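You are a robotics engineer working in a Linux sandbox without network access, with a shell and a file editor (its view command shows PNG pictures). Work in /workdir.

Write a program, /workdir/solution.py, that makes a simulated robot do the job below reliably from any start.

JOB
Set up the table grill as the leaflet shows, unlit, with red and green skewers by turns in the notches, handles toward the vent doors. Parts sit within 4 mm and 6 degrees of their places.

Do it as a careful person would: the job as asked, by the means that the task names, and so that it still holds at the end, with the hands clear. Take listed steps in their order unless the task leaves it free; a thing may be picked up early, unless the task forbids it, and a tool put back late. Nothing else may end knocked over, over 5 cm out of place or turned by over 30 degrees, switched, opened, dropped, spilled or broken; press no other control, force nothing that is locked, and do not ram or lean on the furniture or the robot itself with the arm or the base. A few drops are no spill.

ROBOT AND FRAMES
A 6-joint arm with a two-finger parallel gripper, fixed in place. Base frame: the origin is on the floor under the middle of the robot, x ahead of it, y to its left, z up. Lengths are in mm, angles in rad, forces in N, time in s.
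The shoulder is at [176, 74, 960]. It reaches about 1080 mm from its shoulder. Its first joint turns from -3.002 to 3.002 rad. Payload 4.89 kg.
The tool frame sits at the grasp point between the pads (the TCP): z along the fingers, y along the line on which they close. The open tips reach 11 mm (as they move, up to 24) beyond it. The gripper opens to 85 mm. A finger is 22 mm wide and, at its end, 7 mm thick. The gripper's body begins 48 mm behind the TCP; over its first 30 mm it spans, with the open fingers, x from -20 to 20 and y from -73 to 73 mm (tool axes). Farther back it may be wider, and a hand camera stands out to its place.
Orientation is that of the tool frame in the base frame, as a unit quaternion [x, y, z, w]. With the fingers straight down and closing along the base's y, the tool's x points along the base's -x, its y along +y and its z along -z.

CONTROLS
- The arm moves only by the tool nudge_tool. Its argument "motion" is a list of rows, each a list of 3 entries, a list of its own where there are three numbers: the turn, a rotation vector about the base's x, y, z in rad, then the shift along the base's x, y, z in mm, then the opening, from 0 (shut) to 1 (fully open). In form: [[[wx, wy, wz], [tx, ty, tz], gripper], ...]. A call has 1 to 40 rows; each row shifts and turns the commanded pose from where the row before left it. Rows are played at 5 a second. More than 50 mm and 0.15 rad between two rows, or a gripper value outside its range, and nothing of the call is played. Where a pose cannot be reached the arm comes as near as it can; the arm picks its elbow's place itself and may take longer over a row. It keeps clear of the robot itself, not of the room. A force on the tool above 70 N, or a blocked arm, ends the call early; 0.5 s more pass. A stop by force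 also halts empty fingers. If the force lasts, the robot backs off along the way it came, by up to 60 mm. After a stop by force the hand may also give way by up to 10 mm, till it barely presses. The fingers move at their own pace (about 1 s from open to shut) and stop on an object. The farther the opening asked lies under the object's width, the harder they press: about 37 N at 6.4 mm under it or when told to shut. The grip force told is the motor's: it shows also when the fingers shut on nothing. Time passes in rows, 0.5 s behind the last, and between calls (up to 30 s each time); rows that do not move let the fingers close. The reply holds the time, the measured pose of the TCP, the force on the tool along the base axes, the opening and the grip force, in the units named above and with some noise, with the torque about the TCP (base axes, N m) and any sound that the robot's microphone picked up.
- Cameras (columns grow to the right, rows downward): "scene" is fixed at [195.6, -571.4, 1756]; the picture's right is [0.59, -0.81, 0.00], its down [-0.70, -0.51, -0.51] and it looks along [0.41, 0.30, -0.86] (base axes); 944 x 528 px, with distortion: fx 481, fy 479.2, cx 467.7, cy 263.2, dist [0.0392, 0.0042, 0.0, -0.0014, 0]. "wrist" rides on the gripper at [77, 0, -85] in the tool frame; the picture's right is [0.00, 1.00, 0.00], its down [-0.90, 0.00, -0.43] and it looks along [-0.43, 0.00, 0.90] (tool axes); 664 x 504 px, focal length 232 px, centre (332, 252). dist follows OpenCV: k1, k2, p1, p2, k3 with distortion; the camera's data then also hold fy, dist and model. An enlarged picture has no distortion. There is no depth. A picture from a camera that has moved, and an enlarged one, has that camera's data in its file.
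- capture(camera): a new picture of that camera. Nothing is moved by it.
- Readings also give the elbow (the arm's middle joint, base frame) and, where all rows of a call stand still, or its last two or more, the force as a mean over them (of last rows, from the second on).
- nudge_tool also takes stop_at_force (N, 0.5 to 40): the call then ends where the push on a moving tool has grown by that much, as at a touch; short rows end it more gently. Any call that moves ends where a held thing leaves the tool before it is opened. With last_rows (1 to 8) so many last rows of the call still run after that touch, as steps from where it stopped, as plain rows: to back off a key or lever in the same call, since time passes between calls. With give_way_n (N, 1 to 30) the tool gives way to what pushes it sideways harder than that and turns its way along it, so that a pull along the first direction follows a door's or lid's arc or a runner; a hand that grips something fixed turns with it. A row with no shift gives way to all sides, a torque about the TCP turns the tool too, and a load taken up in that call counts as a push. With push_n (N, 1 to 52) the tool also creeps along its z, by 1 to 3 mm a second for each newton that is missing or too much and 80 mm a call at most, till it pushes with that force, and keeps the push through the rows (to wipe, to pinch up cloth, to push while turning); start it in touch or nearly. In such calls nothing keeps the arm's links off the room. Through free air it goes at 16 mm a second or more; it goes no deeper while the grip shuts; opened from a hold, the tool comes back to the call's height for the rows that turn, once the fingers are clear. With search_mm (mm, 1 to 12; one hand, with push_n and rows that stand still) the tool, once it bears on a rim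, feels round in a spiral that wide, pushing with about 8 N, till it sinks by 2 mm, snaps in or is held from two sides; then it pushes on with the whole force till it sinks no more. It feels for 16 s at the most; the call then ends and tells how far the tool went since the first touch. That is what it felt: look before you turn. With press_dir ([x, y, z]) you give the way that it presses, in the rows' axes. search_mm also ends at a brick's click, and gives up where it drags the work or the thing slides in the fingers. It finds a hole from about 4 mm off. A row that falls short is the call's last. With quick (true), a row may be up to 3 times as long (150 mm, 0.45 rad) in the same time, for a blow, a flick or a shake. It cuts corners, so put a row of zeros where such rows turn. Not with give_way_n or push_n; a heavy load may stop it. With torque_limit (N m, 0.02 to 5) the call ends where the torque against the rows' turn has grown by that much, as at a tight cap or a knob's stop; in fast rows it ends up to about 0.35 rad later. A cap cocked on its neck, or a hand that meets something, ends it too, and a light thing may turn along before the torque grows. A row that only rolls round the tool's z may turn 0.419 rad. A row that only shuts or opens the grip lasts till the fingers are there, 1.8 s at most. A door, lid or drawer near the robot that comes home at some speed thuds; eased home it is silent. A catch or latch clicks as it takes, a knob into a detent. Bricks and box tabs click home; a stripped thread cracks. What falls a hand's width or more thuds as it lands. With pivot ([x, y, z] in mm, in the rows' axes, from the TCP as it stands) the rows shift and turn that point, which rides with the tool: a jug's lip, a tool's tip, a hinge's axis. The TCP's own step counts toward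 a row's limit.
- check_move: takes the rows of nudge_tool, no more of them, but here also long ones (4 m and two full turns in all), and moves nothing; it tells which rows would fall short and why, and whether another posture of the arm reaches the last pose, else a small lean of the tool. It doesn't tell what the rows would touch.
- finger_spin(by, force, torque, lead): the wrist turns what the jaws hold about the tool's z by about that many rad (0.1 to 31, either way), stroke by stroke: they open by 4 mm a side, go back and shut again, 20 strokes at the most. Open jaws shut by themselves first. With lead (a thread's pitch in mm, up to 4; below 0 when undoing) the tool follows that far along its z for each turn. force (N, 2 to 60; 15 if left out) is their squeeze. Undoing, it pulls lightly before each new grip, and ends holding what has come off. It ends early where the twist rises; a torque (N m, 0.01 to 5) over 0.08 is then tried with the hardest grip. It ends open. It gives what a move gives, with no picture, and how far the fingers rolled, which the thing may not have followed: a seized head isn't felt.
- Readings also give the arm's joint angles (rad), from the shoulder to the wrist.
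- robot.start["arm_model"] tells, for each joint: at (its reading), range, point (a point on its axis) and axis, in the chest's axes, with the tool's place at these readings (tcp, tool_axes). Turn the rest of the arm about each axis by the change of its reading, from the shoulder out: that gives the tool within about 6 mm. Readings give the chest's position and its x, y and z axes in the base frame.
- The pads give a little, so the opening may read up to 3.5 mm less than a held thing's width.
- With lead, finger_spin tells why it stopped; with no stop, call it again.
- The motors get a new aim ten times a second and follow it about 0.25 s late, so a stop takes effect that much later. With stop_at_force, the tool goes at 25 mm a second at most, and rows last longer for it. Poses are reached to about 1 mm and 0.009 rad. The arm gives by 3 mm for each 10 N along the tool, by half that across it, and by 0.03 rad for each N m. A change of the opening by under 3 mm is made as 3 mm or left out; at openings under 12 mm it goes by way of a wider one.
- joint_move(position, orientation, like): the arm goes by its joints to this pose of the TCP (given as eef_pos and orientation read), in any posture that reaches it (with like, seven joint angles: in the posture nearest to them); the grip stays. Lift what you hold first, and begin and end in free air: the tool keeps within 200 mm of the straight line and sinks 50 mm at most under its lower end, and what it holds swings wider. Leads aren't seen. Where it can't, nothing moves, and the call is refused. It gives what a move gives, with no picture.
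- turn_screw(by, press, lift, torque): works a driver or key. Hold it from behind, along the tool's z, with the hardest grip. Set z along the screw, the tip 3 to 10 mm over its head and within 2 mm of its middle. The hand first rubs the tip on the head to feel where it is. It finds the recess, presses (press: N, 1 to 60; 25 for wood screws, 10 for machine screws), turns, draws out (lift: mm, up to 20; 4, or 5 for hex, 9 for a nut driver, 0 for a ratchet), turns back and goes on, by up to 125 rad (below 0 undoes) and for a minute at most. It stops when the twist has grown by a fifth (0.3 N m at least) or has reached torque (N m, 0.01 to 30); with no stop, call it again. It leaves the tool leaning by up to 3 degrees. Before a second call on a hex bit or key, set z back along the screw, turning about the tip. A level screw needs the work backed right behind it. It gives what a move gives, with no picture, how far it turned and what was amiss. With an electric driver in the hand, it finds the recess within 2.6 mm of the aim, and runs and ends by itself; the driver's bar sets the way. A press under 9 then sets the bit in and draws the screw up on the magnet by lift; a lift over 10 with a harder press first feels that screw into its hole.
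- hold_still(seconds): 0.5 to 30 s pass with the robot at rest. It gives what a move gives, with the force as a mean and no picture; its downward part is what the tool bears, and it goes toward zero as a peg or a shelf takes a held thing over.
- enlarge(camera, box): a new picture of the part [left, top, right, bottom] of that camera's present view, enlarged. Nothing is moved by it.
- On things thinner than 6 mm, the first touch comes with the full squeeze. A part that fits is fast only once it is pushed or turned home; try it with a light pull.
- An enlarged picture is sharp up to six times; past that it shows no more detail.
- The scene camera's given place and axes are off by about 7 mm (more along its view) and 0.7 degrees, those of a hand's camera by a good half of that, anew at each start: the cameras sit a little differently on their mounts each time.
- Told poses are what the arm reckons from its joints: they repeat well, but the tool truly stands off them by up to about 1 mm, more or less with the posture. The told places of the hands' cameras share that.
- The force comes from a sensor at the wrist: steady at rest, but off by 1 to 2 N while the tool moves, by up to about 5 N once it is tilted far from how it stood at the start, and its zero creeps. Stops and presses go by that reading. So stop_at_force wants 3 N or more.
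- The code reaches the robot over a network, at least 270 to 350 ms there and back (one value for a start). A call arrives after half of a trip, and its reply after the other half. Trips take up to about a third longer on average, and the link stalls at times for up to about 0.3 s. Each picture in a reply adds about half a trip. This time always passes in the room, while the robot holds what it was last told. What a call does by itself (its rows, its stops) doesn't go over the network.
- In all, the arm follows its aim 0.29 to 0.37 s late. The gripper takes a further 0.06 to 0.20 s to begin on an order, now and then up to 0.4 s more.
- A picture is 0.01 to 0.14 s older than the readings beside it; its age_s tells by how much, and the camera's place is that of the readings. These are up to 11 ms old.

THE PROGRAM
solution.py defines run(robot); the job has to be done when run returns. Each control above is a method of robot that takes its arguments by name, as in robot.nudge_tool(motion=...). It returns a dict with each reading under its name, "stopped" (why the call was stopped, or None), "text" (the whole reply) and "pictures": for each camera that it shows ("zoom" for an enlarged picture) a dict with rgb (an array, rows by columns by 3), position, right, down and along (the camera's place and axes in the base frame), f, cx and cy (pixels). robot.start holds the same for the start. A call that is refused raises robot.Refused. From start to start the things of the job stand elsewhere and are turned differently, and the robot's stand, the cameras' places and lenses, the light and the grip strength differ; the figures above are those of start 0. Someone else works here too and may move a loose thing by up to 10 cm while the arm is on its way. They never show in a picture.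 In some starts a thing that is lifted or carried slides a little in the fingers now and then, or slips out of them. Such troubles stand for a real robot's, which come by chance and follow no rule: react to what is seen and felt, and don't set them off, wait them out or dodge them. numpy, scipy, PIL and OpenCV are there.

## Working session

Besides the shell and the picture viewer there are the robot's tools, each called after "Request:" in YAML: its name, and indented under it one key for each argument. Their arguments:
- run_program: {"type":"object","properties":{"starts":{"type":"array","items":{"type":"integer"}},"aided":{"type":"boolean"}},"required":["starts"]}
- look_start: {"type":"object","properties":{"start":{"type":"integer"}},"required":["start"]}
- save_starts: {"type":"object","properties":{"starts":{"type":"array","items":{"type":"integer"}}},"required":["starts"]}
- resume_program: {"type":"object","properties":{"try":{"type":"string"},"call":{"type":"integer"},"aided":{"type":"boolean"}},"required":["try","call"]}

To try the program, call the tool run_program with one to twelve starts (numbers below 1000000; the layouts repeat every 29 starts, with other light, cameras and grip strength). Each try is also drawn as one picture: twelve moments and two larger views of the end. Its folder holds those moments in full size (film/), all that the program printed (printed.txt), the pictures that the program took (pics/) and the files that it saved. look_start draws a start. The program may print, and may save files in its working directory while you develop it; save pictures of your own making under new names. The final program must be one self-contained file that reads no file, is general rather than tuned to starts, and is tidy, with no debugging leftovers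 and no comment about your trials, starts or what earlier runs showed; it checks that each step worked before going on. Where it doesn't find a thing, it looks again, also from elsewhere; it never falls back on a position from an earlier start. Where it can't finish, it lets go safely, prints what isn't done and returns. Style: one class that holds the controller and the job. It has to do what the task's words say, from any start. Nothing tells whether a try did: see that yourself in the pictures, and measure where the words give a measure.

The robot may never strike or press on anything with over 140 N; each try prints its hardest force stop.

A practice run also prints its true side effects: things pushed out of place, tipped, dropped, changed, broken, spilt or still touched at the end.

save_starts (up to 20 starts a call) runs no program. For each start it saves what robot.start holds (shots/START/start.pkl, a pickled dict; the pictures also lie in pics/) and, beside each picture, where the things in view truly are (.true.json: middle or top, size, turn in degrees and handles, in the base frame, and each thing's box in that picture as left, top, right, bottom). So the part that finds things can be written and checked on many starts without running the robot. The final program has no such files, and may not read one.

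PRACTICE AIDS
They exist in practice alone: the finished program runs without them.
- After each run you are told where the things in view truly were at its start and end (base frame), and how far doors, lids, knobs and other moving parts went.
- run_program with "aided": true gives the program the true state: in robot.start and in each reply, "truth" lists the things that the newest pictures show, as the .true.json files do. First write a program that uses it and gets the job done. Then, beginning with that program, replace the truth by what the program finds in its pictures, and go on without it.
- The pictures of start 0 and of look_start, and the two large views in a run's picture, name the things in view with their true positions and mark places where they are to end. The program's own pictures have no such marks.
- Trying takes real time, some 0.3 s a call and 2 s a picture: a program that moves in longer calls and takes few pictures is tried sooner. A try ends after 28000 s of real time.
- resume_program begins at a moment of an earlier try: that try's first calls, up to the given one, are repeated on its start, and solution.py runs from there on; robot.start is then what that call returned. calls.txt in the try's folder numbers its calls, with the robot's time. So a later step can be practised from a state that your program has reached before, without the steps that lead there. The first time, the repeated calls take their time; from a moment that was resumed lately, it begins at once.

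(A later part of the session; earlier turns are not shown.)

```bash
cd /workdir && wc -l src/*.py && cat src/a_models.py
```

```text
  462 src/a_models.py
  320 src/b_vision.py
  683 src/c_job.py
   24 src/dev_base.py
 1489 total
"""Sets up the table grill as its leaflet shows.

Every part has a wire model that is found in the hand camera's pictures and fitted to their edges.
Grasps and paths are checked against the fitted models, tight fits are felt home, and each part is
looked at again once it is let go. Lengths are in mm; poses are 4x4 matrices in the base frame.
"""
import functools
import itertools
from types import SimpleNamespace as Record

import cv2
import numpy as np
from numpy.linalg import inv, norm
from scipy.spatial import ConvexHull
from scipy.spatial.transform import Rotation

UP = np.array([0.0, 0.0, 1.0])
SIDES = (-1, 1)


# ---------------------------------------------------------------- poses

def pose(axes=np.eye(3), place=(0, 0, 0)):
    result = np.eye(4)
    result[:3, :3], result[:3, 3] = axes, place
    return result


def shift(x=0.0, y=0.0, z=0.0):
    return pose(place=(x, y, z))


def twist(six):
    """The pose of a shift (mm) and a rotation vector (rad)."""
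    return pose(cv2.Rodrigues(np.array(six[3:], float))[0], six[:3])


def turn(axis, degrees):
    return twist(np.r_[0, 0, 0, np.eye(3)["xyz".index(axis)] * np.radians(degrees)])


def carry(frame, points):
    return np.asarray(points, float) @ frame[:3, :3].T + frame[:3, 3]


def spin(a, b):
    """The rotation vector that turns pose a into pose b."""
    return Rotation.from_matrix(b[:3, :3] @ a[:3, :3].T).as_rotvec()


def apart(a, b):
    """Millimetres and degrees between two poses."""
    cosine = ((a[:3, :3] * b[:3, :3]).sum() - 1) / 2
    return norm(a[:3, 3] - b[:3, 3]), np.degrees(np.arccos(np.clip(cosine, -1, 1)))


def slant(direction):
    """Degrees between a unit vector and the vertical."""
    return np.degrees(np.arccos(np.clip(direction[2], -1, 1)))


def heading(direction):
    return np.degrees(np.arctan2(direction[1], direction[0]))


def unit(vectors):
    return vectors / np.maximum(norm(vectors, axis=-1, keepdims=True), 1e-9)


DOWN = turn("y", 180)


# ---------------------------------------------------------------- convex bodies

def block(x0, x1, y0, y1, z0, z1):
    return np.array(list(itertools.product((x0, x1), (y0, y1), (z0, z1))), float)


def drum(radius, z0, z1, sides=16):
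    angles = np.arange(sides) * 2 * np.pi / sides
    return np.array([(radius * np.cos(a), radius * np.sin(a), z) for z in (z0, z1) for a in angles])


def solid(bodies):
    """The faces of some convex bodies, each given by its corners."""
    faces = [np.unique(ConvexHull(body).equations.round(5) + 0.0, axis=0) for body in bodies]
    return Record(planes=np.vstack(faces), first=np.cumsum([0] + [len(f) for f in faces[:-1]]))


def skin(bodies, step):
    """Points on the surface of some convex bodies."""
    points = []
    for body in bodies:
        for a, b, c in body[ConvexHull(body).simplices]:
            count = int(max(norm(a - b), norm(b - c), norm(c - a)) / step) + 1
            i, j = np.triu_indices(count + 1)
            points.append(a + np.outer(i, b - a) / count + np.outer(count - j, c - a) / count)
    points = np.vstack(points)
    keep = np.unique(np.round(points / (0.6 * step)), axis=0, return_index=True)[1]
    return np.vstack([points[keep], *bodies])


def depths(body, points):
    """How far each point is outside a solid (below 0: inside)."""
    heights = body.planes @ np.vstack([points.T, np.ones(len(points))])
    return np.min([rows.max(0) for rows in np.split(heights, body.first[1:])], axis=0)


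def distance(a, b, into, most):
    """The least distance of model a, which stands at into in b's frame, from b, if it is under most."""
    reach = np.abs(into[:3, :3]) @ a.half + b.half + most
    if (np.abs(carry(into, a.middle) - b.middle) > reach).any():
        return most
    for one, other, frame in ((a, b, into), (b, a, inv(into))):
        points = carry(frame, one.skin)
        near = points[(np.abs(points - other.middle) < other.half + most).all(1)]
        if not len(near):
            break
        most = min(most, depths(other.solid, near).min())
    return most


def hides(body, points, eye, slack):
    """Which of the points a solid, shrunk by slack, hides from the eye."""
    heights = points @ body.planes[:, :3].T + body.planes[:, 3] + slack
    rates = body.planes[:, :3] @ eye + body.planes[:, 3] + slack - heights
    times = -heights / np.where(np.abs(rates) < 1e-9, 1e-9, rates)
    enter = np.maximum.reduceat(np.where(rates <= -1e-9, times, 0), body.first, axis=1)
    leave = np.minimum.reduceat(np.where(rates > -1e-9, times, 1), body.first, axis=1)
    return (np.maximum(enter, 0) < np.minimum(leave, 1)).any(1)


# ---------------------------------------------------------------- wire models
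# An edge point is a row: place, direction, and the radius of the rod whose outline it marks.

def line(a, b, step=5.0, radius=0.0):
    a, b = np.array(a, float), np.array(b, float)
    count = max(2, int(norm(b - a) / step))
    places = a + np.outer((np.arange(count) + 0.75) / (count + 0.5), b - a)
    return np.c_[places, np.tile(unit(b - a), (count, 1)), np.full(count, radius)]


def rod(a, b, radius, step=5.0):
    return np.vstack([line(a, b, step, side * radius) for side in SIDES])


def loop(corners, step=5.0):
    return np.vstack([line(a, b, step) for a, b in zip(corners, np.roll(corners, 1, axis=0))])


def oblong(x0, x1, y0, y1, z, step=5.0):
    return loop([(x0, y0, z), (x1, y0, z), (x1, y1, z), (x0, y1, z)], step)


def cage(x0, x1, y0, y1, z0, z1, step=5.0):
    posts = [line((x, y, z0), (x, y, z1), step) for x in (x0, x1) for y in (y0, y1)]
    return np.vstack([oblong(x0, x1, y0, y1, z0, step), oblong(x0, x1, y0, y1, z1, step), *posts])


def hoop(frame, radius, count=32):
    a = np.arange(count) * 2 * np.pi / count
    outward, along = np.c_[np.cos(a), np.sin(a), 0 * a], np.c_[-np.sin(a), np.cos(a), 0 * a]
    return np.c_[carry(frame, radius * outward), along @ frame[:3, :3].T, 0 * a]


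def patch(colour, xs, ys, zs):
    return [(colour, point) for point in itertools.product(xs, ys, zs)]


def model(edges, bodies, spots=(), rests=(np.eye(4),), twins=(np.eye(4),), span=360, axle=None, skin_step=5.0):
    """rests: the ways it lies on a top; twins: turns that leave it as it is; span: its distinct yaws;
    axle: the axis of a thing that looks much the same from all round."""
    corners = np.vstack(bodies)
    middle = (corners.min(0) + corners.max(0)) / 2
    return Record(edges=np.vstack(edges), bodies=bodies, solid=solid(bodies), skin=skin(bodies, skin_step),
                  corners=corners, middle=middle, half=corners.max(0) - middle,
                  radius=norm(corners - middle, axis=1).max(),
                  colours=[c for c, _ in spots], spots=np.array([p for _, p in spots], float).reshape(-1, 3),
                  rests=rests, twins=twins, span=span, axle=axle)


HALF_TURN = (np.eye(4), turn("z", 180))
RIM = 110.0
MAT_THICKNESS = 8.0
NOTCHES = (-95, -57, -19, 19, 57, 95)


def grill_model():
    """Origin under the middle of the body, x along it, the vent doors toward -y."""
    edges = [hoop(shift(0, 107.4, 85.7), 27.9), hoop(shift(0, 107.4, 85.7), 24.0)]
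    bodies = [block(-135, 135, -77, 77, 0, 28), carry(shift(0, 107.4), drum(22, 61, 65.7))]
    for k in range(12):
        bodies.append(carry(shift(0, 107.4) @ turn("z", 30 * k), block(24.2, 27.5, -7, 7, 78, 85.7)))
    for s in SIDES:
        edges += [line((-110, s * 53.9, RIM), (110, s * 53.9, RIM), 7),
                  line((s * 110.3, -40, RIM), (s * 110.3, 40, RIM), 5)]
        bodies += [block(-135, 135, s * 54, s * 77, 0, RIM), block(s * 124.4, s * 135, -77, 77, 0, RIM),
                   block(s * 110.3, s * 135, -40, 40, 0, RIM), block(s * 110.3, s * 135, -77, 77, 0, 100),
                   block(s * 60 - 32.7, s * 60 + 32.7, -86.4, -76, 22, 26)]
        for z in (91.8, 81.9, 21.8):
            edges += [line((-118, s * 77.6, z), (118, s * 77.6, z), 12),
                      line((s * 135.7, -60, z), (s * 135.7, 60, z), 12)]
        for t in SIDES:
            lip, inner, outer = (s * 60 + t * x for x in (21.0, 29.0, 32.7))
            edges += [line((s * 119.9, t * 77.6, 25), (s * 119.9, t * 77.6, 80), 8),
                      line((s * 135.7, t * 62.2, 25), (s * 135.7, t * 62.2, 80), 8),
                      oblong(s * 110.3, s * 124.2, t * 40, t * 53, RIM, 4)[3:],
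                      line((outer, -86.4, 61.7), (outer, -78, 61.7), 3),
                      line((inner, -82.6, 61.7), (inner, -78, 61.7), 3),
                      line((lip, -82.6, 61.7), (inner, -82.6, 61.7), 3),
                      line((outer, -86.4, 25), (outer, -86.4, 60), 7),
                      line((lip, -86.4, 30), (lip, -86.4, 60), 7)]
            bodies += [block(inner, outer, -86.4, -76, 22, 61.7), block(lip, outer, -86.4, -82.6, 22, 61.7)]
    return model(edges, bodies, skin_step=20)


def rim_model():
    """The grill as it looks from afar."""
    edges = [oblong(-134.6, 134.6, -76.8, 76.8, 108, 10), oblong(-110.3, 110.3, -54, 54, RIM, 10),
             hoop(shift(0, 107.4, 85.7), 27.9, 16)]
    spots = patch("cream", range(-120, 121, 40), (-66, 66), [RIM]) + patch("cream", (-123, 123), (-25, 25), [RIM])
    return model(edges, [block(-134, 134, -76, 76, 0, 107)], spots + patch("dark", (-8, 8), (107, 118), [66]),
                 skin_step=40)


def pan_model():
    bodies = [block(-109, 109, -52, 52, 0, 2), block(-20, 20, -6, 6, 2, 20)]
    for s in SIDES:
        bodies += [block(-109, 109, s * 50.5, s * 52, 0, 22), block(s * 107.5, s * 109, -52, 52, 0, 22)]
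    edges = [oblong(-108.3, 108.3, -51.5, 51.5, 21.8), oblong(-19.6, 19.6, -5.6, 5.6, 19.7, 6)]
    return model(edges, bodies, twins=HALF_TURN, span=180, skin_step=7)


def grate_model():
    edges = [cage(-108.8, 108.8, -51.8, 51.8, 0, 4.7, 8), oblong(-5.7, 5.7, -19.8, 19.8, 22.5, 7)]
    for k, s, t in itertools.product(range(-6, 7), SIDES, SIDES):
        edges.append(line((k * 14.57 + s * 3.1, t * 6, 4.7), (k * 14.57 + s * 3.1, t * 42, 4.7), 18))
    spots = patch("dark", range(-90, 91, 45), (-48, 0, 48), [5]) + patch("dark", (-105, 105), (-25, 25), [5])
    return model(edges, [block(-109, 109, -52, 52, 0, 5), block(-6, 6, -20, 20, 5, 23)], spots,
                 twins=HALF_TURN, span=180, skin_step=7)


def log_model():
    body = drum(15.5, -40, 40, 6)[:, [2, 0, 1]]
    edges = [loop(body[:6]), loop(body[6:])] + [line(a, b) for a, b in zip(body[:6], body[6:])]
    spots = patch("dark", (-33, -11, 11, 33), (-11, 11), [7.8]) + patch("dark", (-33, 0, 33), [0], [13.4])
    twins = [half @ turn("x", 60 * k) for half in HALF_TURN for k in range(6)]
    return model(edges, [body], spots, [shift(z=13.4)], twins, 180, axle=0)


def on_knob(degrees, z=0.0):
    """A door that lies on its knob, the plate rising by so many degrees toward its top edge."""
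    return shift(0, 24, z + 1.3) @ turn("x", 90 - degrees)


ON_BACK = shift(0, -27, 1.5) @ turn("x", -90)


def door_model():
    """Origin in the middle of the plate's lower edge, the knob toward -y."""
    edges = [cage(-27.9, 27.9, -1.3, 1.3, 0.1, 53.8, 4), cage(-7.4, 7.4, -21, -1.5, 40, 51.8, 5)]
    for x, y in itertools.product((-12, 0, 12), (-1.5, 1.5)):
        edges.append(loop([(x - 2.4, y, 11), (x + 2.4, y, 11), (x + 2.4, y, 27.8), (x - 2.4, y, 27.8)], 5))
    spots = patch("brass", (-21, 21), (-1.5, 1.5), (6, 20, 34, 48)) + patch("brass", (-8, 8), [1.5], (35, 47))
    spots += patch("knob", (-4, 4), [-21.5], (43, 49)) + patch("knob", (-4, 4), (-9, -17), [52])
    rests = [on_knob(28), on_knob(17), on_knob(38, -8), on_knob(28, -8), on_knob(0, 20), on_knob(-13, 24), ON_BACK,
             np.eye(4)]
    return model(edges, [block(-28, 28, -1.5, 1.5, 0, 54), block(-8, 8, -21.5, -1.5, 39.7, 52)], spots, rests,
                 skin_step=4)


def rail_model():
    ends = [-124] + [x + s * 6.7 for x in NOTCHES for s in SIDES] + [124]
    edges = [oblong(a, b, -6, 6, 22, 4) for a, b in zip(ends[::2], ends[1::2])]
    edges += [oblong(-124, 124, -6, 6, 0, 16)] + [line((x, y, 0), (x, y, 22)) for x in (-124, 124) for y in (-6, 6)]
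    edges += [line((x, y, 13), (x + s * 6.7, y, 22)) for x in NOTCHES for s in SIDES for y in (-6, 6)]
    bodies = [block(-124, 124, -6, 6, 0, 13)] + [block(a, b, -6, 6, 0, 22) for a, b in zip(ends[::2], ends[1::2])]
    return model(edges, bodies, twins=HALF_TURN, span=180)


def pot_model():
    edges = [hoop(shift(z=52), 20.2), hoop(shift(z=51.5), 22.4, 16), hoop(shift(z=2.5), 22.1, 24),
             rod((0, 0, 4), (0, 0, 50), 22.5, 4)]
    spots = [("brown", p) for p in drum(21.3, 52, 52, 8)[:8]] + [("brown", p) for p in drum(22.5, 22, 40, 8)]
    return model(edges, [drum(22.8, 0, 52)], spots, [np.eye(4), shift(0, 6, -2) @ turn("x", 16)],
                 [turn("z", a) for a in range(0, 360, 15)], axle=2)


def skewer_model(colour):
    """Origin in the middle of the food, the tip toward +y."""
    edges = [oblong(-4.35, 4.35, -113.6, -81.3, 0.7, 3), rod((0, -80, 0), (0, -33, 0), 1.4),
             rod((0, 34, 0), (0, 60, 0), 0.7)]
    bodies = [block(-4.35, 4.35, -113.6, -81.3, -1.2, 1.2), block(-0.7, 0.7, -82, 71, -0.7, 0.7)]
    spots = patch("wood", [0], (-108, -98, -88), [1.2])
    for y, tint in ((-21.6, colour), (0, "red"), (21.6, colour)):
        if tint == "red":
            edges.append(cage(-10.2, 10.2, y - 10.2, y + 10.2, -9.3, 9.3))
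            bodies.append(block(-10.3, 10.3, y - 10.3, y + 10.3, -9.6, 9.6))
        else:
            edges += [hoop(shift(x, y) @ turn("y", 90), 9.6, 12) for x in (-10.7, 10.7)]
            edges.append(rod((-10, y, 0), (10, y, 0), 9.8))
            bodies.append(carry(shift(y=y) @ turn("y", 90), drum(9.8, -10.8, 10.8, 8)))
        spots += patch(tint, (-5, 5), (y - 4, y + 4), [9.6])
    return model(edges, bodies, spots, [shift(z=10)], (np.eye(4), turn("y", 180)), axle=1)


def mat_model():
    """The heat board with its two slotted stands for the doors."""
    edges, bodies = [oblong(-440, 440, -165, 165, -1, 30)], [block(-440, 440, -165, 165, -MAT_THICKNESS, 0)]
    for x in (-385, -295):
        edges.append(oblong(x - 32.5, x + 32.5, -131.2, -120.8, 22, 8))
        bodies += [block(x - 33, x + 33, -126 + s * 2, -126 + s * 5.5, 0, 22) for s in SIDES]
    spots = patch("grey", range(-425, 426, 85), (-155, 155), [0]) + patch("wood", (-455, 455), (-100, 0, 100), [-8])
    shape = model(edges, bodies, spots, skin_step=200)
    shape.skin = skin(bodies[1:], 6)
    return shape


def leaflet_model():
    """Origin in the middle of the sheet's lower edge."""
    sheet = turn("x", -38)
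    corners = carry(sheet, [(-210, 0, 297), (-210, 0, 0), (210, 0, 0), (210, 0, 297)])
    edges = [line(corners[1], corners[2], 10)] + [line(carry(sheet, (x, 0, 0)), carry(sheet, (x, 0, 70)))
                                                  for x in (-210, 210)]
    spots = [("white", p) for p in carry(sheet, [(x, 0, 16) for x in range(-190, 191, 38)])]
    spots += patch("wood", range(-190, 191, 76), [-12], [0])
    return model(edges, [np.vstack([corners, [(-210, 200, 0), (210, 200, 0)]])], spots,
                 [shift(z=-MAT_THICKNESS)], skin_step=200)


MODELS = {"grill": grill_model(), "rim": rim_model(), "mat": mat_model(), "leaflet": leaflet_model(),
          "fire grate": grate_model(), "ash pan": pan_model(), "rail": rail_model(),
          "green skewer": skewer_model("green"), "red skewer": skewer_model("red"),
          "log": log_model(), "vent door": door_model(), "glaze pot": pot_model()}


# ---------------------------------------------------------------- the hand

FULL_OPENING = 85.0
CAMERA = shift(77, 0, -85) @ turn("y", -25.5) @ turn("z", 90)


def tip_reach(width):
    """How far the finger tips stand beyond the TCP at this opening."""
    return np.sqrt(57.5 ** 2 - (width / 2 - 5.5) ** 2) - 33.0


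def link(a, b, radius, half_depth):
    """A finger link between two pivots (y, z) of the tool frame."""
    ends = drum(radius, -half_depth, half_depth, 8)[:, [2, 0, 1]]
    return np.vstack([ends + (0, *a), ends + (0, *b)])


@functools.lru_cache(maxsize=None)
def hand_model(width):
    y, tip = width / 2, tip_reach(width)
    swing = 0.8 * (1 - width / FULL_OPENING)
    knuckle = (30.6 + 31.7 * np.cos(swing - 0.12), -83.5 + 31.7 * np.sin(swing - 0.12))
    elbow, root = (y + 24.3, tip - 50.5), (y + 7.5, tip - 44.5)
    finger = [np.vstack([block(-11, 11, y, y + 6.7, tip - 37.5, tip - 3), block(-8, 8, y, y + 6.7, tip - 3, tip)]),
              np.vstack([block(-7.5, 7.5, y, y + 11.5, tip - 6, tip - 7),
                         block(-7.5, 7.5, y, y + 13.5, tip - 12, tip - 43)]),
              link(root, elbow, 6.3, 13.5), link(elbow, knuckle, 6.3, 13.5), link(root, (13.2, -77.5), 6.5, 19.5)]
    fingers = [body * (1, s, 1) for body in finger for s in SIDES]
    palm = [np.vstack([block(-19, 19, -22, 22, -48, -49), block(-19, 19, -42, 42, -75, -100)]),
            drum(39, -200, -100), block(-56, -33, -22, 22, -122, -82), block(38, 76, -6, 6, -126, -100),
            carry(CAMERA, block(-16, 16, -16, 16, -29, 1))]
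    points = np.vstack([skin(fingers[:4], 4), skin(fingers[4:], 7), skin(palm, 12)])
    middle = (points.min(0) + points.max(0)) / 2
    return Record(bodies=fingers + palm[:1], cover=solid(fingers + palm[:1]), solid=solid(fingers + palm),
                  skin=points, corners=np.vstack(fingers + palm), middle=middle, half=points.max(0) - middle)


# ---------------------------------------------------------------- the arm

UPPER_ARM, FOREARM, SIDESTEP, WRIST_LINK, HAND_LENGTH, WRIST_RADIUS = 425.0, 392.0, 134.0, 100.0, 242.0, 62.0


def posture(tool, shoulder):
    """The elbow's bend, the wrist's roll and the wrist joints' places at a pose; None if it is out of reach."""
    x, y, z = tool[:3, :3].T
    wrist = tool[:3, 3] - HAND_LENGTH * z - shoulder
    radius = np.hypot(*wrist[:2])
    if radius < 2 * SIDESTEP:
        return None
    pan = np.arctan2(wrist[1], wrist[0]) - np.arcsin(SIDESTEP / radius)
    ahead, aside = np.array([np.cos(pan), np.sin(pan), 0]), np.array([-np.sin(pan), np.cos(pan), 0])
    axis = ahead * z[2] - UP * (ahead @ z)
    axis /= max(np.sqrt(axis @ axis), 1e-9)
    joint = wrist + WRIST_LINK * axis
    cosine = ((joint @ ahead) ** 2 + joint[2] ** 2 - UPPER_ARM ** 2 - FOREARM ** 2) / (2 * UPPER_ARM * FOREARM)
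    bend, roll = np.arccos(min(max(cosine, -1), 1)), np.arctan2(-axis @ y, axis @ x)
    if not 0.28 < bend < 2.68 or abs(roll) > 2.88 or abs(aside @ z) > 0.85 or abs(pan) > 2.9:
        return None
    return Record(bend=bend, roll=roll, joints=shoulder + np.array([wrist, joint, joint - SIDESTEP * aside]))


def crossings(start, goal):
    """Ways between two poses on which a level thing stays level, the shorter turn first."""
    x, y, z, w = Rotation.from_matrix(goal[:3, :3] @ start[:3, :3].T).as_quat()
    yaw = (np.degrees(2 * np.arctan2(z, w)) + 180) % 360 - 180
    tilt, step = spin(start, turn("z", -yaw) @ goal), goal[:3, 3] - start[:3, 3]
    for timing, degrees in itertools.product((1, 3, 1 / 3), (yaw, yaw - np.copysign(360, yaw))):
        count = int(max(norm(step) / 40, (abs(degrees) + np.degrees(norm(tilt))) / 7.5) * max(timing, 1 / timing)) + 2
        shares = [(t ** max(1, 1 / timing), t ** max(1, timing)) for t in np.linspace(0, 1, count)]
        yield [pose((turn("z", degrees * turned) @ twist(np.r_[0, 0, 0, tilt * turned]) @ start)[:3, :3],
                    start[:3, 3] + moved * step) for moved, turned in shares]


def raised(frame, height):
    return shift(z=height) @ frame


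# ---------------------------------------------------------------- grips and seats

def pinches(width, centres, yaws=(0, 180), leans=(0,), reaches=(5,), rolls=(0,), best_lean=0, cost=0.0, gentle=False):
    """Tool poses in a part's frame, the tips so far past a centre. A rolled grip turns the part as it shuts."""
    grips = []
    for (rank, centre), yaw, lean, reach, roll in itertools.product(enumerate(centres), yaws, leans, reaches, rolls):
        frame = shift(*centre) @ turn("z", yaw) @ turn("y", lean)
        hand = DOWN @ shift(z=reach - tip_reach(width))
        price = cost + 0.3 * rank + 0.03 * abs(lean - best_lean) + 0.15 * (reaches[0] - reach) + 0.1 * abs(roll)
        grips.append(Record(taken=frame @ turn("x", roll) @ hand, held=frame @ hand, width=width, gentle=gentle,
                            cost=price))
    return grips


LEANS = (0, -10, 10, -20, 20, -30, 30, -40, 40)
ROLLS = (0, -8, 8, -14, 14, -20, 20)
SKEWER_GRIPS = pinches(9, [(0, -95, 0), (0, -102, 0)], (90, -90), (*LEANS, -50, 50), (5, 3.5), gentle=True)
GRIPS = {
    "ash pan": (pinches(12, [(0, 0, 12)], (0, 180), LEANS, (6.5, 4.5, 2.5))
                + pinches(40, [(0, 0, 12)], (90, -90), LEANS, (6.5, 4.5, 2.5), cost=1.0)),
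    "fire grate": (pinches(12, [(0, 0, 15)], (90, -90), LEANS, (6.5, 4.5, 2.5))
                   + pinches(40, [(0, 0, 15)], (0, 180), LEANS, (6.5, 4.5, 2.5), cost=1.0)),
    "log": (pinches(31, [(0, 0, 0), (-12, 0, 0), (12, 0, 0)], (0, 180), LEANS[:7], (3.5,))
            + pinches(80, [(0, 0, 0)], (90, -90), LEANS, cost=2.0)),
    "vent door": (pinches(16, [(0, -15.5, 46)], [-90], (12, 20, 28, 35, 42, 50, 58), (6, 4, 2), best_lean=35)
                  + pinches(16, [(0, -15.5, 46)], [90], (-12, -20, -28, -35, -42, -50, -58), (6, 4, 2), best_lean=-28)),
    "rail": pinches(12, [(x, 0, 16) for x in (0, -38, 38)], (0, 180), LEANS[:5], (4.5, 2.5), ROLLS),
    "glaze pot": pinches(46, [(0, 0, 40)], range(0, 360, 30), LEANS[:5], (14, 8)),
    "red skewer": SKEWER_GRIPS, "green skewer": SKEWER_GRIPS}
EDGE_GRIPS = [grip for s in SIDES for grip in pinches(
    56, [(0, 0, 42), (0, 0, 32), (0, 0, 20)], [s * 90], [s * lean for lean in (15, 25, 35, 45, 60, 75, 90, 110)],
    (8, 5, 3), best_lean=s * 30)]


def stage(kind, seat, mouth, tight=False, standoff=0.0, lifts=(0,), margins=(5, 3, 2)):
    """A part's seat in the grill. Its fit begins so far above it, it comes down at a standoff in y,
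    and it may be let go at one of the lifts, the fingers opening by one of the margins."""
    return Record(kind=kind, seat=seat, mouth=mouth, tight=tight, standoff=standoff, lifts=lifts, margins=margins)


BASE = [stage("ash pan", shift(z=28), 82, True, lifts=(0, 2.5, 5)),
        stage("fire grate", shift(z=50), 60, True, lifts=(0, 2.5, 5))]
FUEL = [stage("log", shift(x, y, 68.5), 55, lifts=(0, 2, 4, 6), margins=(0.6,))
        for y in (20.3, -20.3) for x in (-58, 58)]
TRIM = [*[stage("vent door", shift(x, -80.2, 25.5) @ turn("x", 1), 36.5, True, -10) for x in (-60, 60)],
        *[stage("rail", shift(0, y, 100), 10, True) for y in (46.5, -46.5)],
        stage("glaze pot", shift(0, 107.4, 65.7), 20, True, 6),
        *[stage(("red skewer", "green skewer")[k % 2], shift(x, 0, 115), 14) for k, x in enumerate(NOTCHES)]]
STEPS = BASE + FUEL + TRIM
```

```bash
cd /workdir && cat src/b_vision.py
```

```text
# ---------------------------------------------------------------- pictures

def make_view(picture, mount=np.eye(4), width=None):
    """A picture with its camera; a hand camera's comes with its mount's error and the jaws' opening."""
    rgb, f = np.ascontiguousarray(picture["rgb"], np.uint8), float(picture["f"])
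    centre = np.array([picture["cx"], picture["cy"]], float) - 0.5
    if picture.get("dist") is not None:
        lens, plain = ([[f, 0, centre[0]], [0, fy, centre[1]], [0, 0, 1]] for fy in (picture.get("fy", f), f))
        rgb = cv2.undistort(rgb, np.array(lens), np.array(picture["dist"], float), None, np.array(plain))
    left, _, right = np.linalg.svd(np.c_[picture["right"], picture["down"], picture["along"]])
    told = pose(left @ right, picture["position"])
    image = cv2.GaussianBlur(255 * (rgb / np.float32(255)) ** 0.7, (0, 0), 0.8)
    slopes = [cv2.Sobel(image, cv2.CV_32F, dx, 1 - dx, scale=1 / 8) for dx in (1, 0)]
    grain = float(np.median(norm(slopes[0][::3, ::3], axis=2)))
    view = Record(rgb=rgb, image=image, slopes=slopes, grain=grain, f=f, centre=centre, told=told,
                  camera=told @ mount, tool=None if width is None else told @ inv(CAMERA), width=width, tints=None)
    view.free = free_pixels(view)
    return view


def project(view, points):
    local = carry(inv(view.camera), points)
    return view.f * local[..., :2] / np.maximum(local[..., 2:], 1.0) + view.centre


def blank(mask, view, bodies, frame):
    for body in bodies:
        outline = cv2.convexHull(np.clip(project(view, carry(frame, body)), -2e4, 2e4).astype(np.int32))
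        cv2.fillConvexPoly(mask, outline, 0)


def free_pixels(view):
    """Where the hand is not in the picture."""
    mask = np.ones(view.rgb.shape[:2], np.uint8)
    if view.tool is not None:
        blank(mask, view, hand_model(round(view.width)).bodies, view.tool)
    return cv2.erode(mask, np.ones((9, 9)), borderValue=0, borderType=cv2.BORDER_CONSTANT)


def tints(view):
    """For each colour that a model names, where the picture shows it."""
    if view.tints is None:
        r, g, b = np.moveaxis(cv2.GaussianBlur(view.rgb.astype(np.float32), (0, 0), 1.0) + 4, 2, 0)
        light = (r + g + b) / 3
        usual = np.percentile(light[::4, ::4], 70)
        plain = (np.abs(r / g - 1) < 0.17) & (np.abs(b / g - 1) < 0.2)
        masks = {"red": (r > 1.7 * g) & (b > 0.7 * g), "green": (g > 1.05 * r) & (g > 1.35 * b),
                 "brown": (r > 1.1 * g) & (r > 1.14 * b) & (light < 0.8 * usual),
                 "knob": (r > 1.03 * b) & (b > 0.68 * g) & (light < 0.9 * usual),
                 "brass": (b < 0.5 * g) & (r < 1.6 * g) & (r > g),
                 "wood": (r > 1.03 * g) & (r < 1.6 * g) & (b < 0.82 * g) & (b > 0.35 * g),
                 "cream": (r > 1.03 * g) & (r < 1.35 * g) & (b < 0.95 * g) & (b > 0.66 * g) & (light > usual),
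                 "dark": (light < 0.6 * usual) & (r < 1.35 * g), "grey": plain & (light > 0.4 * usual),
                 "white": plain & (light > usual)}
        view.tints = {name: mask.astype(np.uint8) for name, mask in masks.items()}
    return view.tints


def sample(image, pixels):
    pixels = pixels.astype(np.float32)
    return cv2.remap(image, pixels[..., 0], pixels[..., 1], cv2.INTER_LINEAR, borderMode=cv2.BORDER_REPLICATE)


def in_sight(view, points, covers):
    """Which points the picture shows; covers are (solid, pose, slack)."""
    pixels = project(view, points)
    size = np.array(view.rgb.shape[1::-1])
    seen = (pixels > 5).all(1) & (pixels < size - 6).all(1)
    if view.tool is not None:
        covers = [*covers, (hand_model(round(view.width)).cover, view.tool, -1.2)]
    for body, frame, slack in covers:
        if seen.any():
            back = inv(frame)
            seen[seen] = ~hides(body, carry(back, points[seen]), carry(back, view.camera[:3, 3]), slack)
    return seen


def outline(edges, frame, eye):
    """Places and directions of a model's edge points as the eye sees them."""
    points, along = carry(frame, edges[:, :3]), edges[:, 3:6] @ frame[:3, :3].T
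    across = np.cross(along, unit(eye - points))
    return points + edges[:, 6:] * unit(across), along, norm(across, axis=1) > 0.3


def match(view, edges, frame, covers, reach):
    """For each edge point in sight, the likeliest edge of the picture within reach (mm) across it."""
    points, along, usable = outline(edges, frame, view.camera[:3, 3])
    usable[usable] = in_sight(view, points[usable], covers)
    if usable.sum() < 3:
        return None
    points, along = points[usable], along[usable]
    pixels = project(view, points)
    along = unit(project(view, points + along) - pixels)
    normal = along[:, ::-1] * (1, -1)
    scale = carry(inv(view.camera), points)[:, 2] / view.f
    span = np.maximum(reach / scale, 2.0)
    step = max(0.5, span.max() / 24)
    offsets = step * np.arange(-int(span.max() / step) - 2, int(span.max() / step) + 3)
    across = lengthwise = 0
    for slide in (-2, 0, 2):
        grid = pixels[:, None] + offsets[:, None] * normal[:, None] + slide * along[:, None]
        dx, dy = sample(view.slopes[0], grid), sample(view.slopes[1], grid)
        across = across + (dx * normal[:, None, :1] + dy * normal[:, None, 1:]) / 3
        lengthwise = lengthwise + (dx * along[:, None, :1] + dy * along[:, None, 1:]) / 3
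    slope = norm(across, axis=2)
    clean = np.clip((slope - 1.5 * norm(lengthwise, axis=2) - 1.5 * view.grain) / (4 + 2 * view.grain), 0, None)
    peaks = (slope[:, 1:-1] >= slope[:, 2:]) & (slope[:, 1:-1] >= slope[:, :-2])
    merit = peaks * clean[:, 1:-1] ** 0.4 * np.exp(-(offsets[1:-1] / span[:, None]) ** 2)
    rows, best = np.arange(len(points)), merit.argmax(1) + 1
    before, top, after = (slope[rows, best + k] for k in (-1, 0, 1))
    found = offsets[best] + step * np.clip((before - after) / np.minimum(2 * (before + after - 2 * top), -1e-6), -1, 1)
    return Record(view=view, points=carry(inv(frame), points), normal=normal, scale=scale, offset=found,
                  pixels=pixels + found[:, None] * normal, trust=np.minimum(clean[rows, best], 1) * (merit.max(1) > 0))


def misfit(found, frame, reach):
    """Points, their misses (mm), each miss's gradient by the point's place, and robust weights."""
    view, points = found.view, carry(frame, found.points)
    miss = ((project(view, points) - found.pixels) * found.normal).sum(1) * found.scale
    local = carry(inv(view.camera), points)
    slope = np.c_[found.normal, -(found.normal * local[:, :2]).sum(1) / local[:, 2]] @ view.camera[:3, :3].T
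    noise = np.hypot(0.2, 0.4 * found.scale)
    weight = found.trust / (1 + (miss / np.maximum(reach / 3, noise)) ** 2) / noise ** 2
    return points, miss, slope, weight * min(1.0, 40 / len(miss))


def jacobian(points, slope, frame):
    """How the misses change with a twist of the points about this frame's axes."""
    return np.c_[slope @ frame[:3, :3], np.cross(points - frame[:3, 3], slope) @ frame[:3, :3]]


def firmness(spread):
    """The prior of a twist that is known to within so many mm and degrees."""
    return np.diag(1 / np.r_[spread[:3], np.radians(spread[3:])] ** 2)


def refine(shape, start, views, covers, spread, reaches=(4, 2.5, 1.5, 1), axes=None):
    """Fits a model to the pictures; spread is the doubt in its start pose, about the frame axes."""
    if axes is None:
        axes = shift(*carry(start, shape.middle))
    prior, change, frame = firmness(spread), np.zeros(6), start
    for reach in reaches:
        found = [match(view, shape.edges, frame, [(shape.solid, frame, 0.6), *covers], reach) for view in views]
        for _ in range(3):
            normal, gradient = prior.copy(), prior @ change
            for item in filter(None, found):
                points, miss, slope, weight = misfit(item, frame, reach)
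                rows = jacobian(points, slope, pose(axes[:3, :3], carry(axes, change[:3])))
                normal += rows.T @ (rows * weight[:, None])
                gradient += rows.T @ (weight * miss)
            change = change - np.linalg.solve(normal, gradient)
            frame = axes @ twist(change) @ inv(axes) @ start
    return frame


def agreement(shape, frame, views, covers):
    """0 to 1: how well the pictures show the model at this pose, by its edges and its colours."""
    covers = [(shape.solid, frame, 0.6), *covers]
    hits, tinted = [], []
    for view in views:
        found = match(view, shape.edges, frame, covers, 1.0)
        if found is not None:
            hits += list(found.trust * np.exp(-(found.offset / np.hypot(1.0, 0.8 / found.scale)) ** 2))
        if len(shape.spots):
            spots = carry(frame, shape.spots)
            pixels = project(view, spots).round().astype(int)
            tinted += [tints(view)[shape.colours[i]][pixels[i, 1], pixels[i, 0]]
                       for i in np.flatnonzero(in_sight(view, spots, covers))]
    edge_share = sum(hits) / (len(hits) + 10)
    return edge_share * (0.4 + 0.6 * np.mean(tinted)) if tinted else edge_share


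# ---------------------------------------------------------------- searching a top

BINS = 12
LATTICE = np.array(list(itertools.product(np.linspace(-0.8, 0.8, 5), repeat=3)))


def make_chart(views, ground, area, cell=2.5, masked=(), margin=135):
    """The pictures laid on the level planes over an area (x0, x1, y0, y1) of the ground frame."""
    rim = int(margin / cell)
    size = np.array([(area[1] - area[0]) / cell, (area[3] - area[2]) / cell], int) + 1
    masks = [view.free.copy() for view in views]
    for mask, view in zip(masks, views):
        for bodies, frame in masked:
            blank(mask, view, bodies, frame)
    return Record(views=views, masks=masks, ground=ground, cell=cell, size=size, rim=rim, layers={},
                  corner=np.array(area[::2], float))


def layer(chart, height):
    """Maps of the edges by direction and of the colours, for things at this height."""
    if height not in chart.layers:
        size = tuple(int(n) for n in chart.size + 2 * chart.rim)
        fine, cell = (2 * size[0], 2 * size[1]), chart.cell / 2
        origin = chart.corner - chart.rim * chart.cell - cell / 2
        grid = np.array([[cell, 0, origin[0]], [0, cell, origin[1]], [0, 0, height], [0, 0, 1]])
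        maps, count = {}, np.full(size[::-1], 0.02, np.float32)
        for view, mask in zip(chart.views, chart.masks):
            lens = np.array([[view.f, 0, view.centre[0]], [0, view.f, view.centre[1]], [0, 0, 1]])
            warp = lens @ (inv(view.camera) @ chart.ground @ grid)[:3]
            lay = functools.partial(cv2.warpPerspective, M=warp, dsize=fine,
                                    flags=cv2.INTER_LINEAR | cv2.WARP_INVERSE_MAP)
            shrink = functools.partial(cv2.resize, dsize=size, interpolation=cv2.INTER_AREA)
            pixels = cell * view.f / max(view.camera[2, 3] - chart.ground[2, 3] - height, 50)
            image = lay(cv2.GaussianBlur(view.image, (0, 0), max(0.3, 0.45 * pixels)))
            dx, dy = (cv2.Sobel(image, cv2.CV_32F, k, 1 - k, scale=1 / 8) for k in (1, 0))
            xx, xy, yy = (cv2.transform(a * b, np.ones((1, 3))) for a, b in ((dx, dx), (dx, dy), (dy, dy)))
            strength = np.clip(np.sqrt(xx + yy) / (7 * min(1, pixels) ** 0.7) - 0.3, 0, 1)
            angle = np.arctan2(2 * xy, xx - yy) / 2
            valid = shrink(lay(mask).astype(np.float32))
            count += valid
            for k in range(BINS):
                off = np.abs((angle - np.float32((k / BINS - 0.5) * np.pi)) % np.float32(np.pi) - np.float32(np.pi / 2))
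                answer = cv2.dilate(strength * np.clip(1.6 - off * 4, 0, 1), np.ones((3, 3)))
                maps[k] = maps.get(k, 0) + valid * shrink(answer)
            for name, tint in tints(view).items():
                maps[name] = maps.get(name, 0) + valid * shrink(lay(tint).astype(np.float32))
        chart.layers[height] = {key: (total + 0.005) / count for key, total in maps.items()}
    return chart.layers[height]


def template(shape, rest):
    """The level edges and the coloured spots of a resting model that show from above."""
    def shown(points, slack):
        eyes = [carry(inv(rest), (300 * x, 300 * y, 2000)) for x in SIDES for y in SIDES]
        return ~np.any([hides(shape.solid, carry(inv(rest), points), eye, slack) for eye in eyes], axis=0)
    points, along, usable = outline(shape.edges, rest, 1e5 * UP)
    keep = np.flatnonzero(usable & (np.abs(along[:, 2]) < 0.7) & shown(points, 0.6))
    keep = keep[np.linspace(0, len(keep) - 1, min(len(keep), 72)).astype(int)]
    spots = carry(rest, shape.spots)
    lit = np.flatnonzero(shown(spots, 2)) if len(spots) else []
    return points[keep], np.arctan2(along[keep, 0], -along[keep, 1]), spots[lit], [shape.colours[i] for i in lit]


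def sweep(shape, chart, count, floors=(0,), variants=1, taken=()):
    """The likeliest free places of a model that rests on one of the floors, with some variants of each."""
    width, height = chart.size
    step = np.clip(np.degrees(2 * chart.cell / shape.radius), 2, 10)
    guesses = []
    for floor, rest in itertools.product(floors, shape.rests):
        rest = shift(z=floor) @ rest
        rest = shift(*-carry(rest, shape.middle)[:2]) @ rest
        points, normals, spots, colours = template(shape, rest)
        places = np.vstack([points, spots])
        layers = [layer(chart, 8 * round((z - 4) / 8) + 4) for z in places[:, 2]]
        for yaw in np.arange(0, shape.span, step):
            cells = np.clip(np.round(carry(turn("z", yaw), places)[:, :2] / chart.cell).astype(int) + chart.rim,
                            0, 2 * chart.rim)
            keys = [*np.round((normals + np.radians(yaw)) * BINS / np.pi).astype(int) % BINS, *colours]
            totals = np.zeros((2, height, width), np.float32)
            for index, ((i, j), key, maps) in enumerate(zip(cells, keys, layers)):
                totals[int(index >= len(points))] += maps[key][j:j + height, i:i + width]
            score = totals[0] / len(points)
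            if colours:
                score *= 0.3 + 0.7 * totals[1] / len(colours)
            peaks = np.flatnonzero((score >= cv2.dilate(score, np.ones((5, 5)))) & (score > 0.5 * score.max()))
            for peak in peaks[np.argsort(-score.flat[peaks])[:3 * count + 6]]:
                place = chart.corner + chart.cell * np.array([peak % width, peak // width])
                guesses.append((score.flat[peak], place, yaw, rest))
    groups = []
    for score, place, yaw, rest in sorted(guesses, key=lambda guess: -guess[0])[:1500]:
        guess = Record(shape=shape, score=score, frame=chart.ground @ shift(*place) @ turn("z", yaw) @ rest)
        group = next((group for group in groups if overlap(guess, group[0], 14)), None)
        if group is None:
            if len(groups) == count:
                break
            if not any(overlap(guess, thing) for thing in taken):
                groups.append([guess])
        elif len(group) < variants and all(mm > 7 or degrees > 10 for mm, degrees in
                                           (offset(shape, guess.frame, other.frame) for other in group)):
            group.append(guess)
    return [guess for group in groups for guess in group]


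def nearest_twin(shape, frame, other):
    """The pose that puts the model where frame does and is turned the least from other."""
    return max((frame @ twin for twin in shape.twins), key=lambda t: (t[:3, :3] * other[:3, :3]).sum())


def offset(shape, frame, other):
    """Millimetres and degrees by which a model at one pose is off another."""
    twin = nearest_twin(shape, frame, other)
    degrees = apart(twin, other)[1]
    if shape.axle is not None:
        degrees = np.degrees(np.arccos(np.clip(twin[:3, shape.axle] @ other[:3, shape.axle], -1, 1)))
    return norm(carry(twin, shape.middle) - carry(other, shape.middle)), degrees


def overlap(a, b, margin=0.0):
    """Whether two things that were seen would have to share their room."""
    into = inv(b.frame) @ a.frame
    if norm(carry(into, a.shape.middle) - b.shape.middle) > a.shape.radius + b.shape.radius + margin:
        return False
    inside = np.abs(carry(into, a.shape.middle + a.shape.half * LATTICE) - b.shape.middle) < b.shape.half + margin
    around = np.abs(carry(inv(into), b.shape.middle + b.shape.half * LATTICE) - a.shape.middle) < a.shape.half + margin
    return max(inside.all(1).mean(), around.all(1).mean()) > 0.12


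def calibrate(views, grill, mount, reaches):
    """Fits the level grill's pose and the hand camera's mount together."""
    shape = MODELS["grill"]
    prior = np.zeros((12, 12))
    prior[:6, :6], prior[6:, 6:] = firmness([50, 50, 50, 1e-4, 1e-4, 20]), firmness([6, 6, 6, 0.6, 0.6, 0.6])
    for reach in reaches:
        found = [match(view, shape.edges, grill, [(shape.solid, grill, 0.6)], reach) for view in views]
        for _ in range(4):
            normal, gradient = prior.copy(), prior @ np.r_[np.zeros(6), mount[:3, 3], spin(np.eye(4), mount)]
            for item in filter(None, found):
                points, miss, slope, weight = misfit(item, grill, reach)
                rows = np.c_[jacobian(points, slope, grill), -jacobian(points, slope, item.view.camera)]
                normal += rows.T @ (rows * weight[:, None])
                gradient += rows.T @ (weight * miss)
            change = -np.linalg.solve(normal, gradient)
            grill, mount = grill @ twist(change[:6]), mount @ twist(change[6:])
            for view in views:
                view.camera = view.told @ mount
    return grill, mount
```

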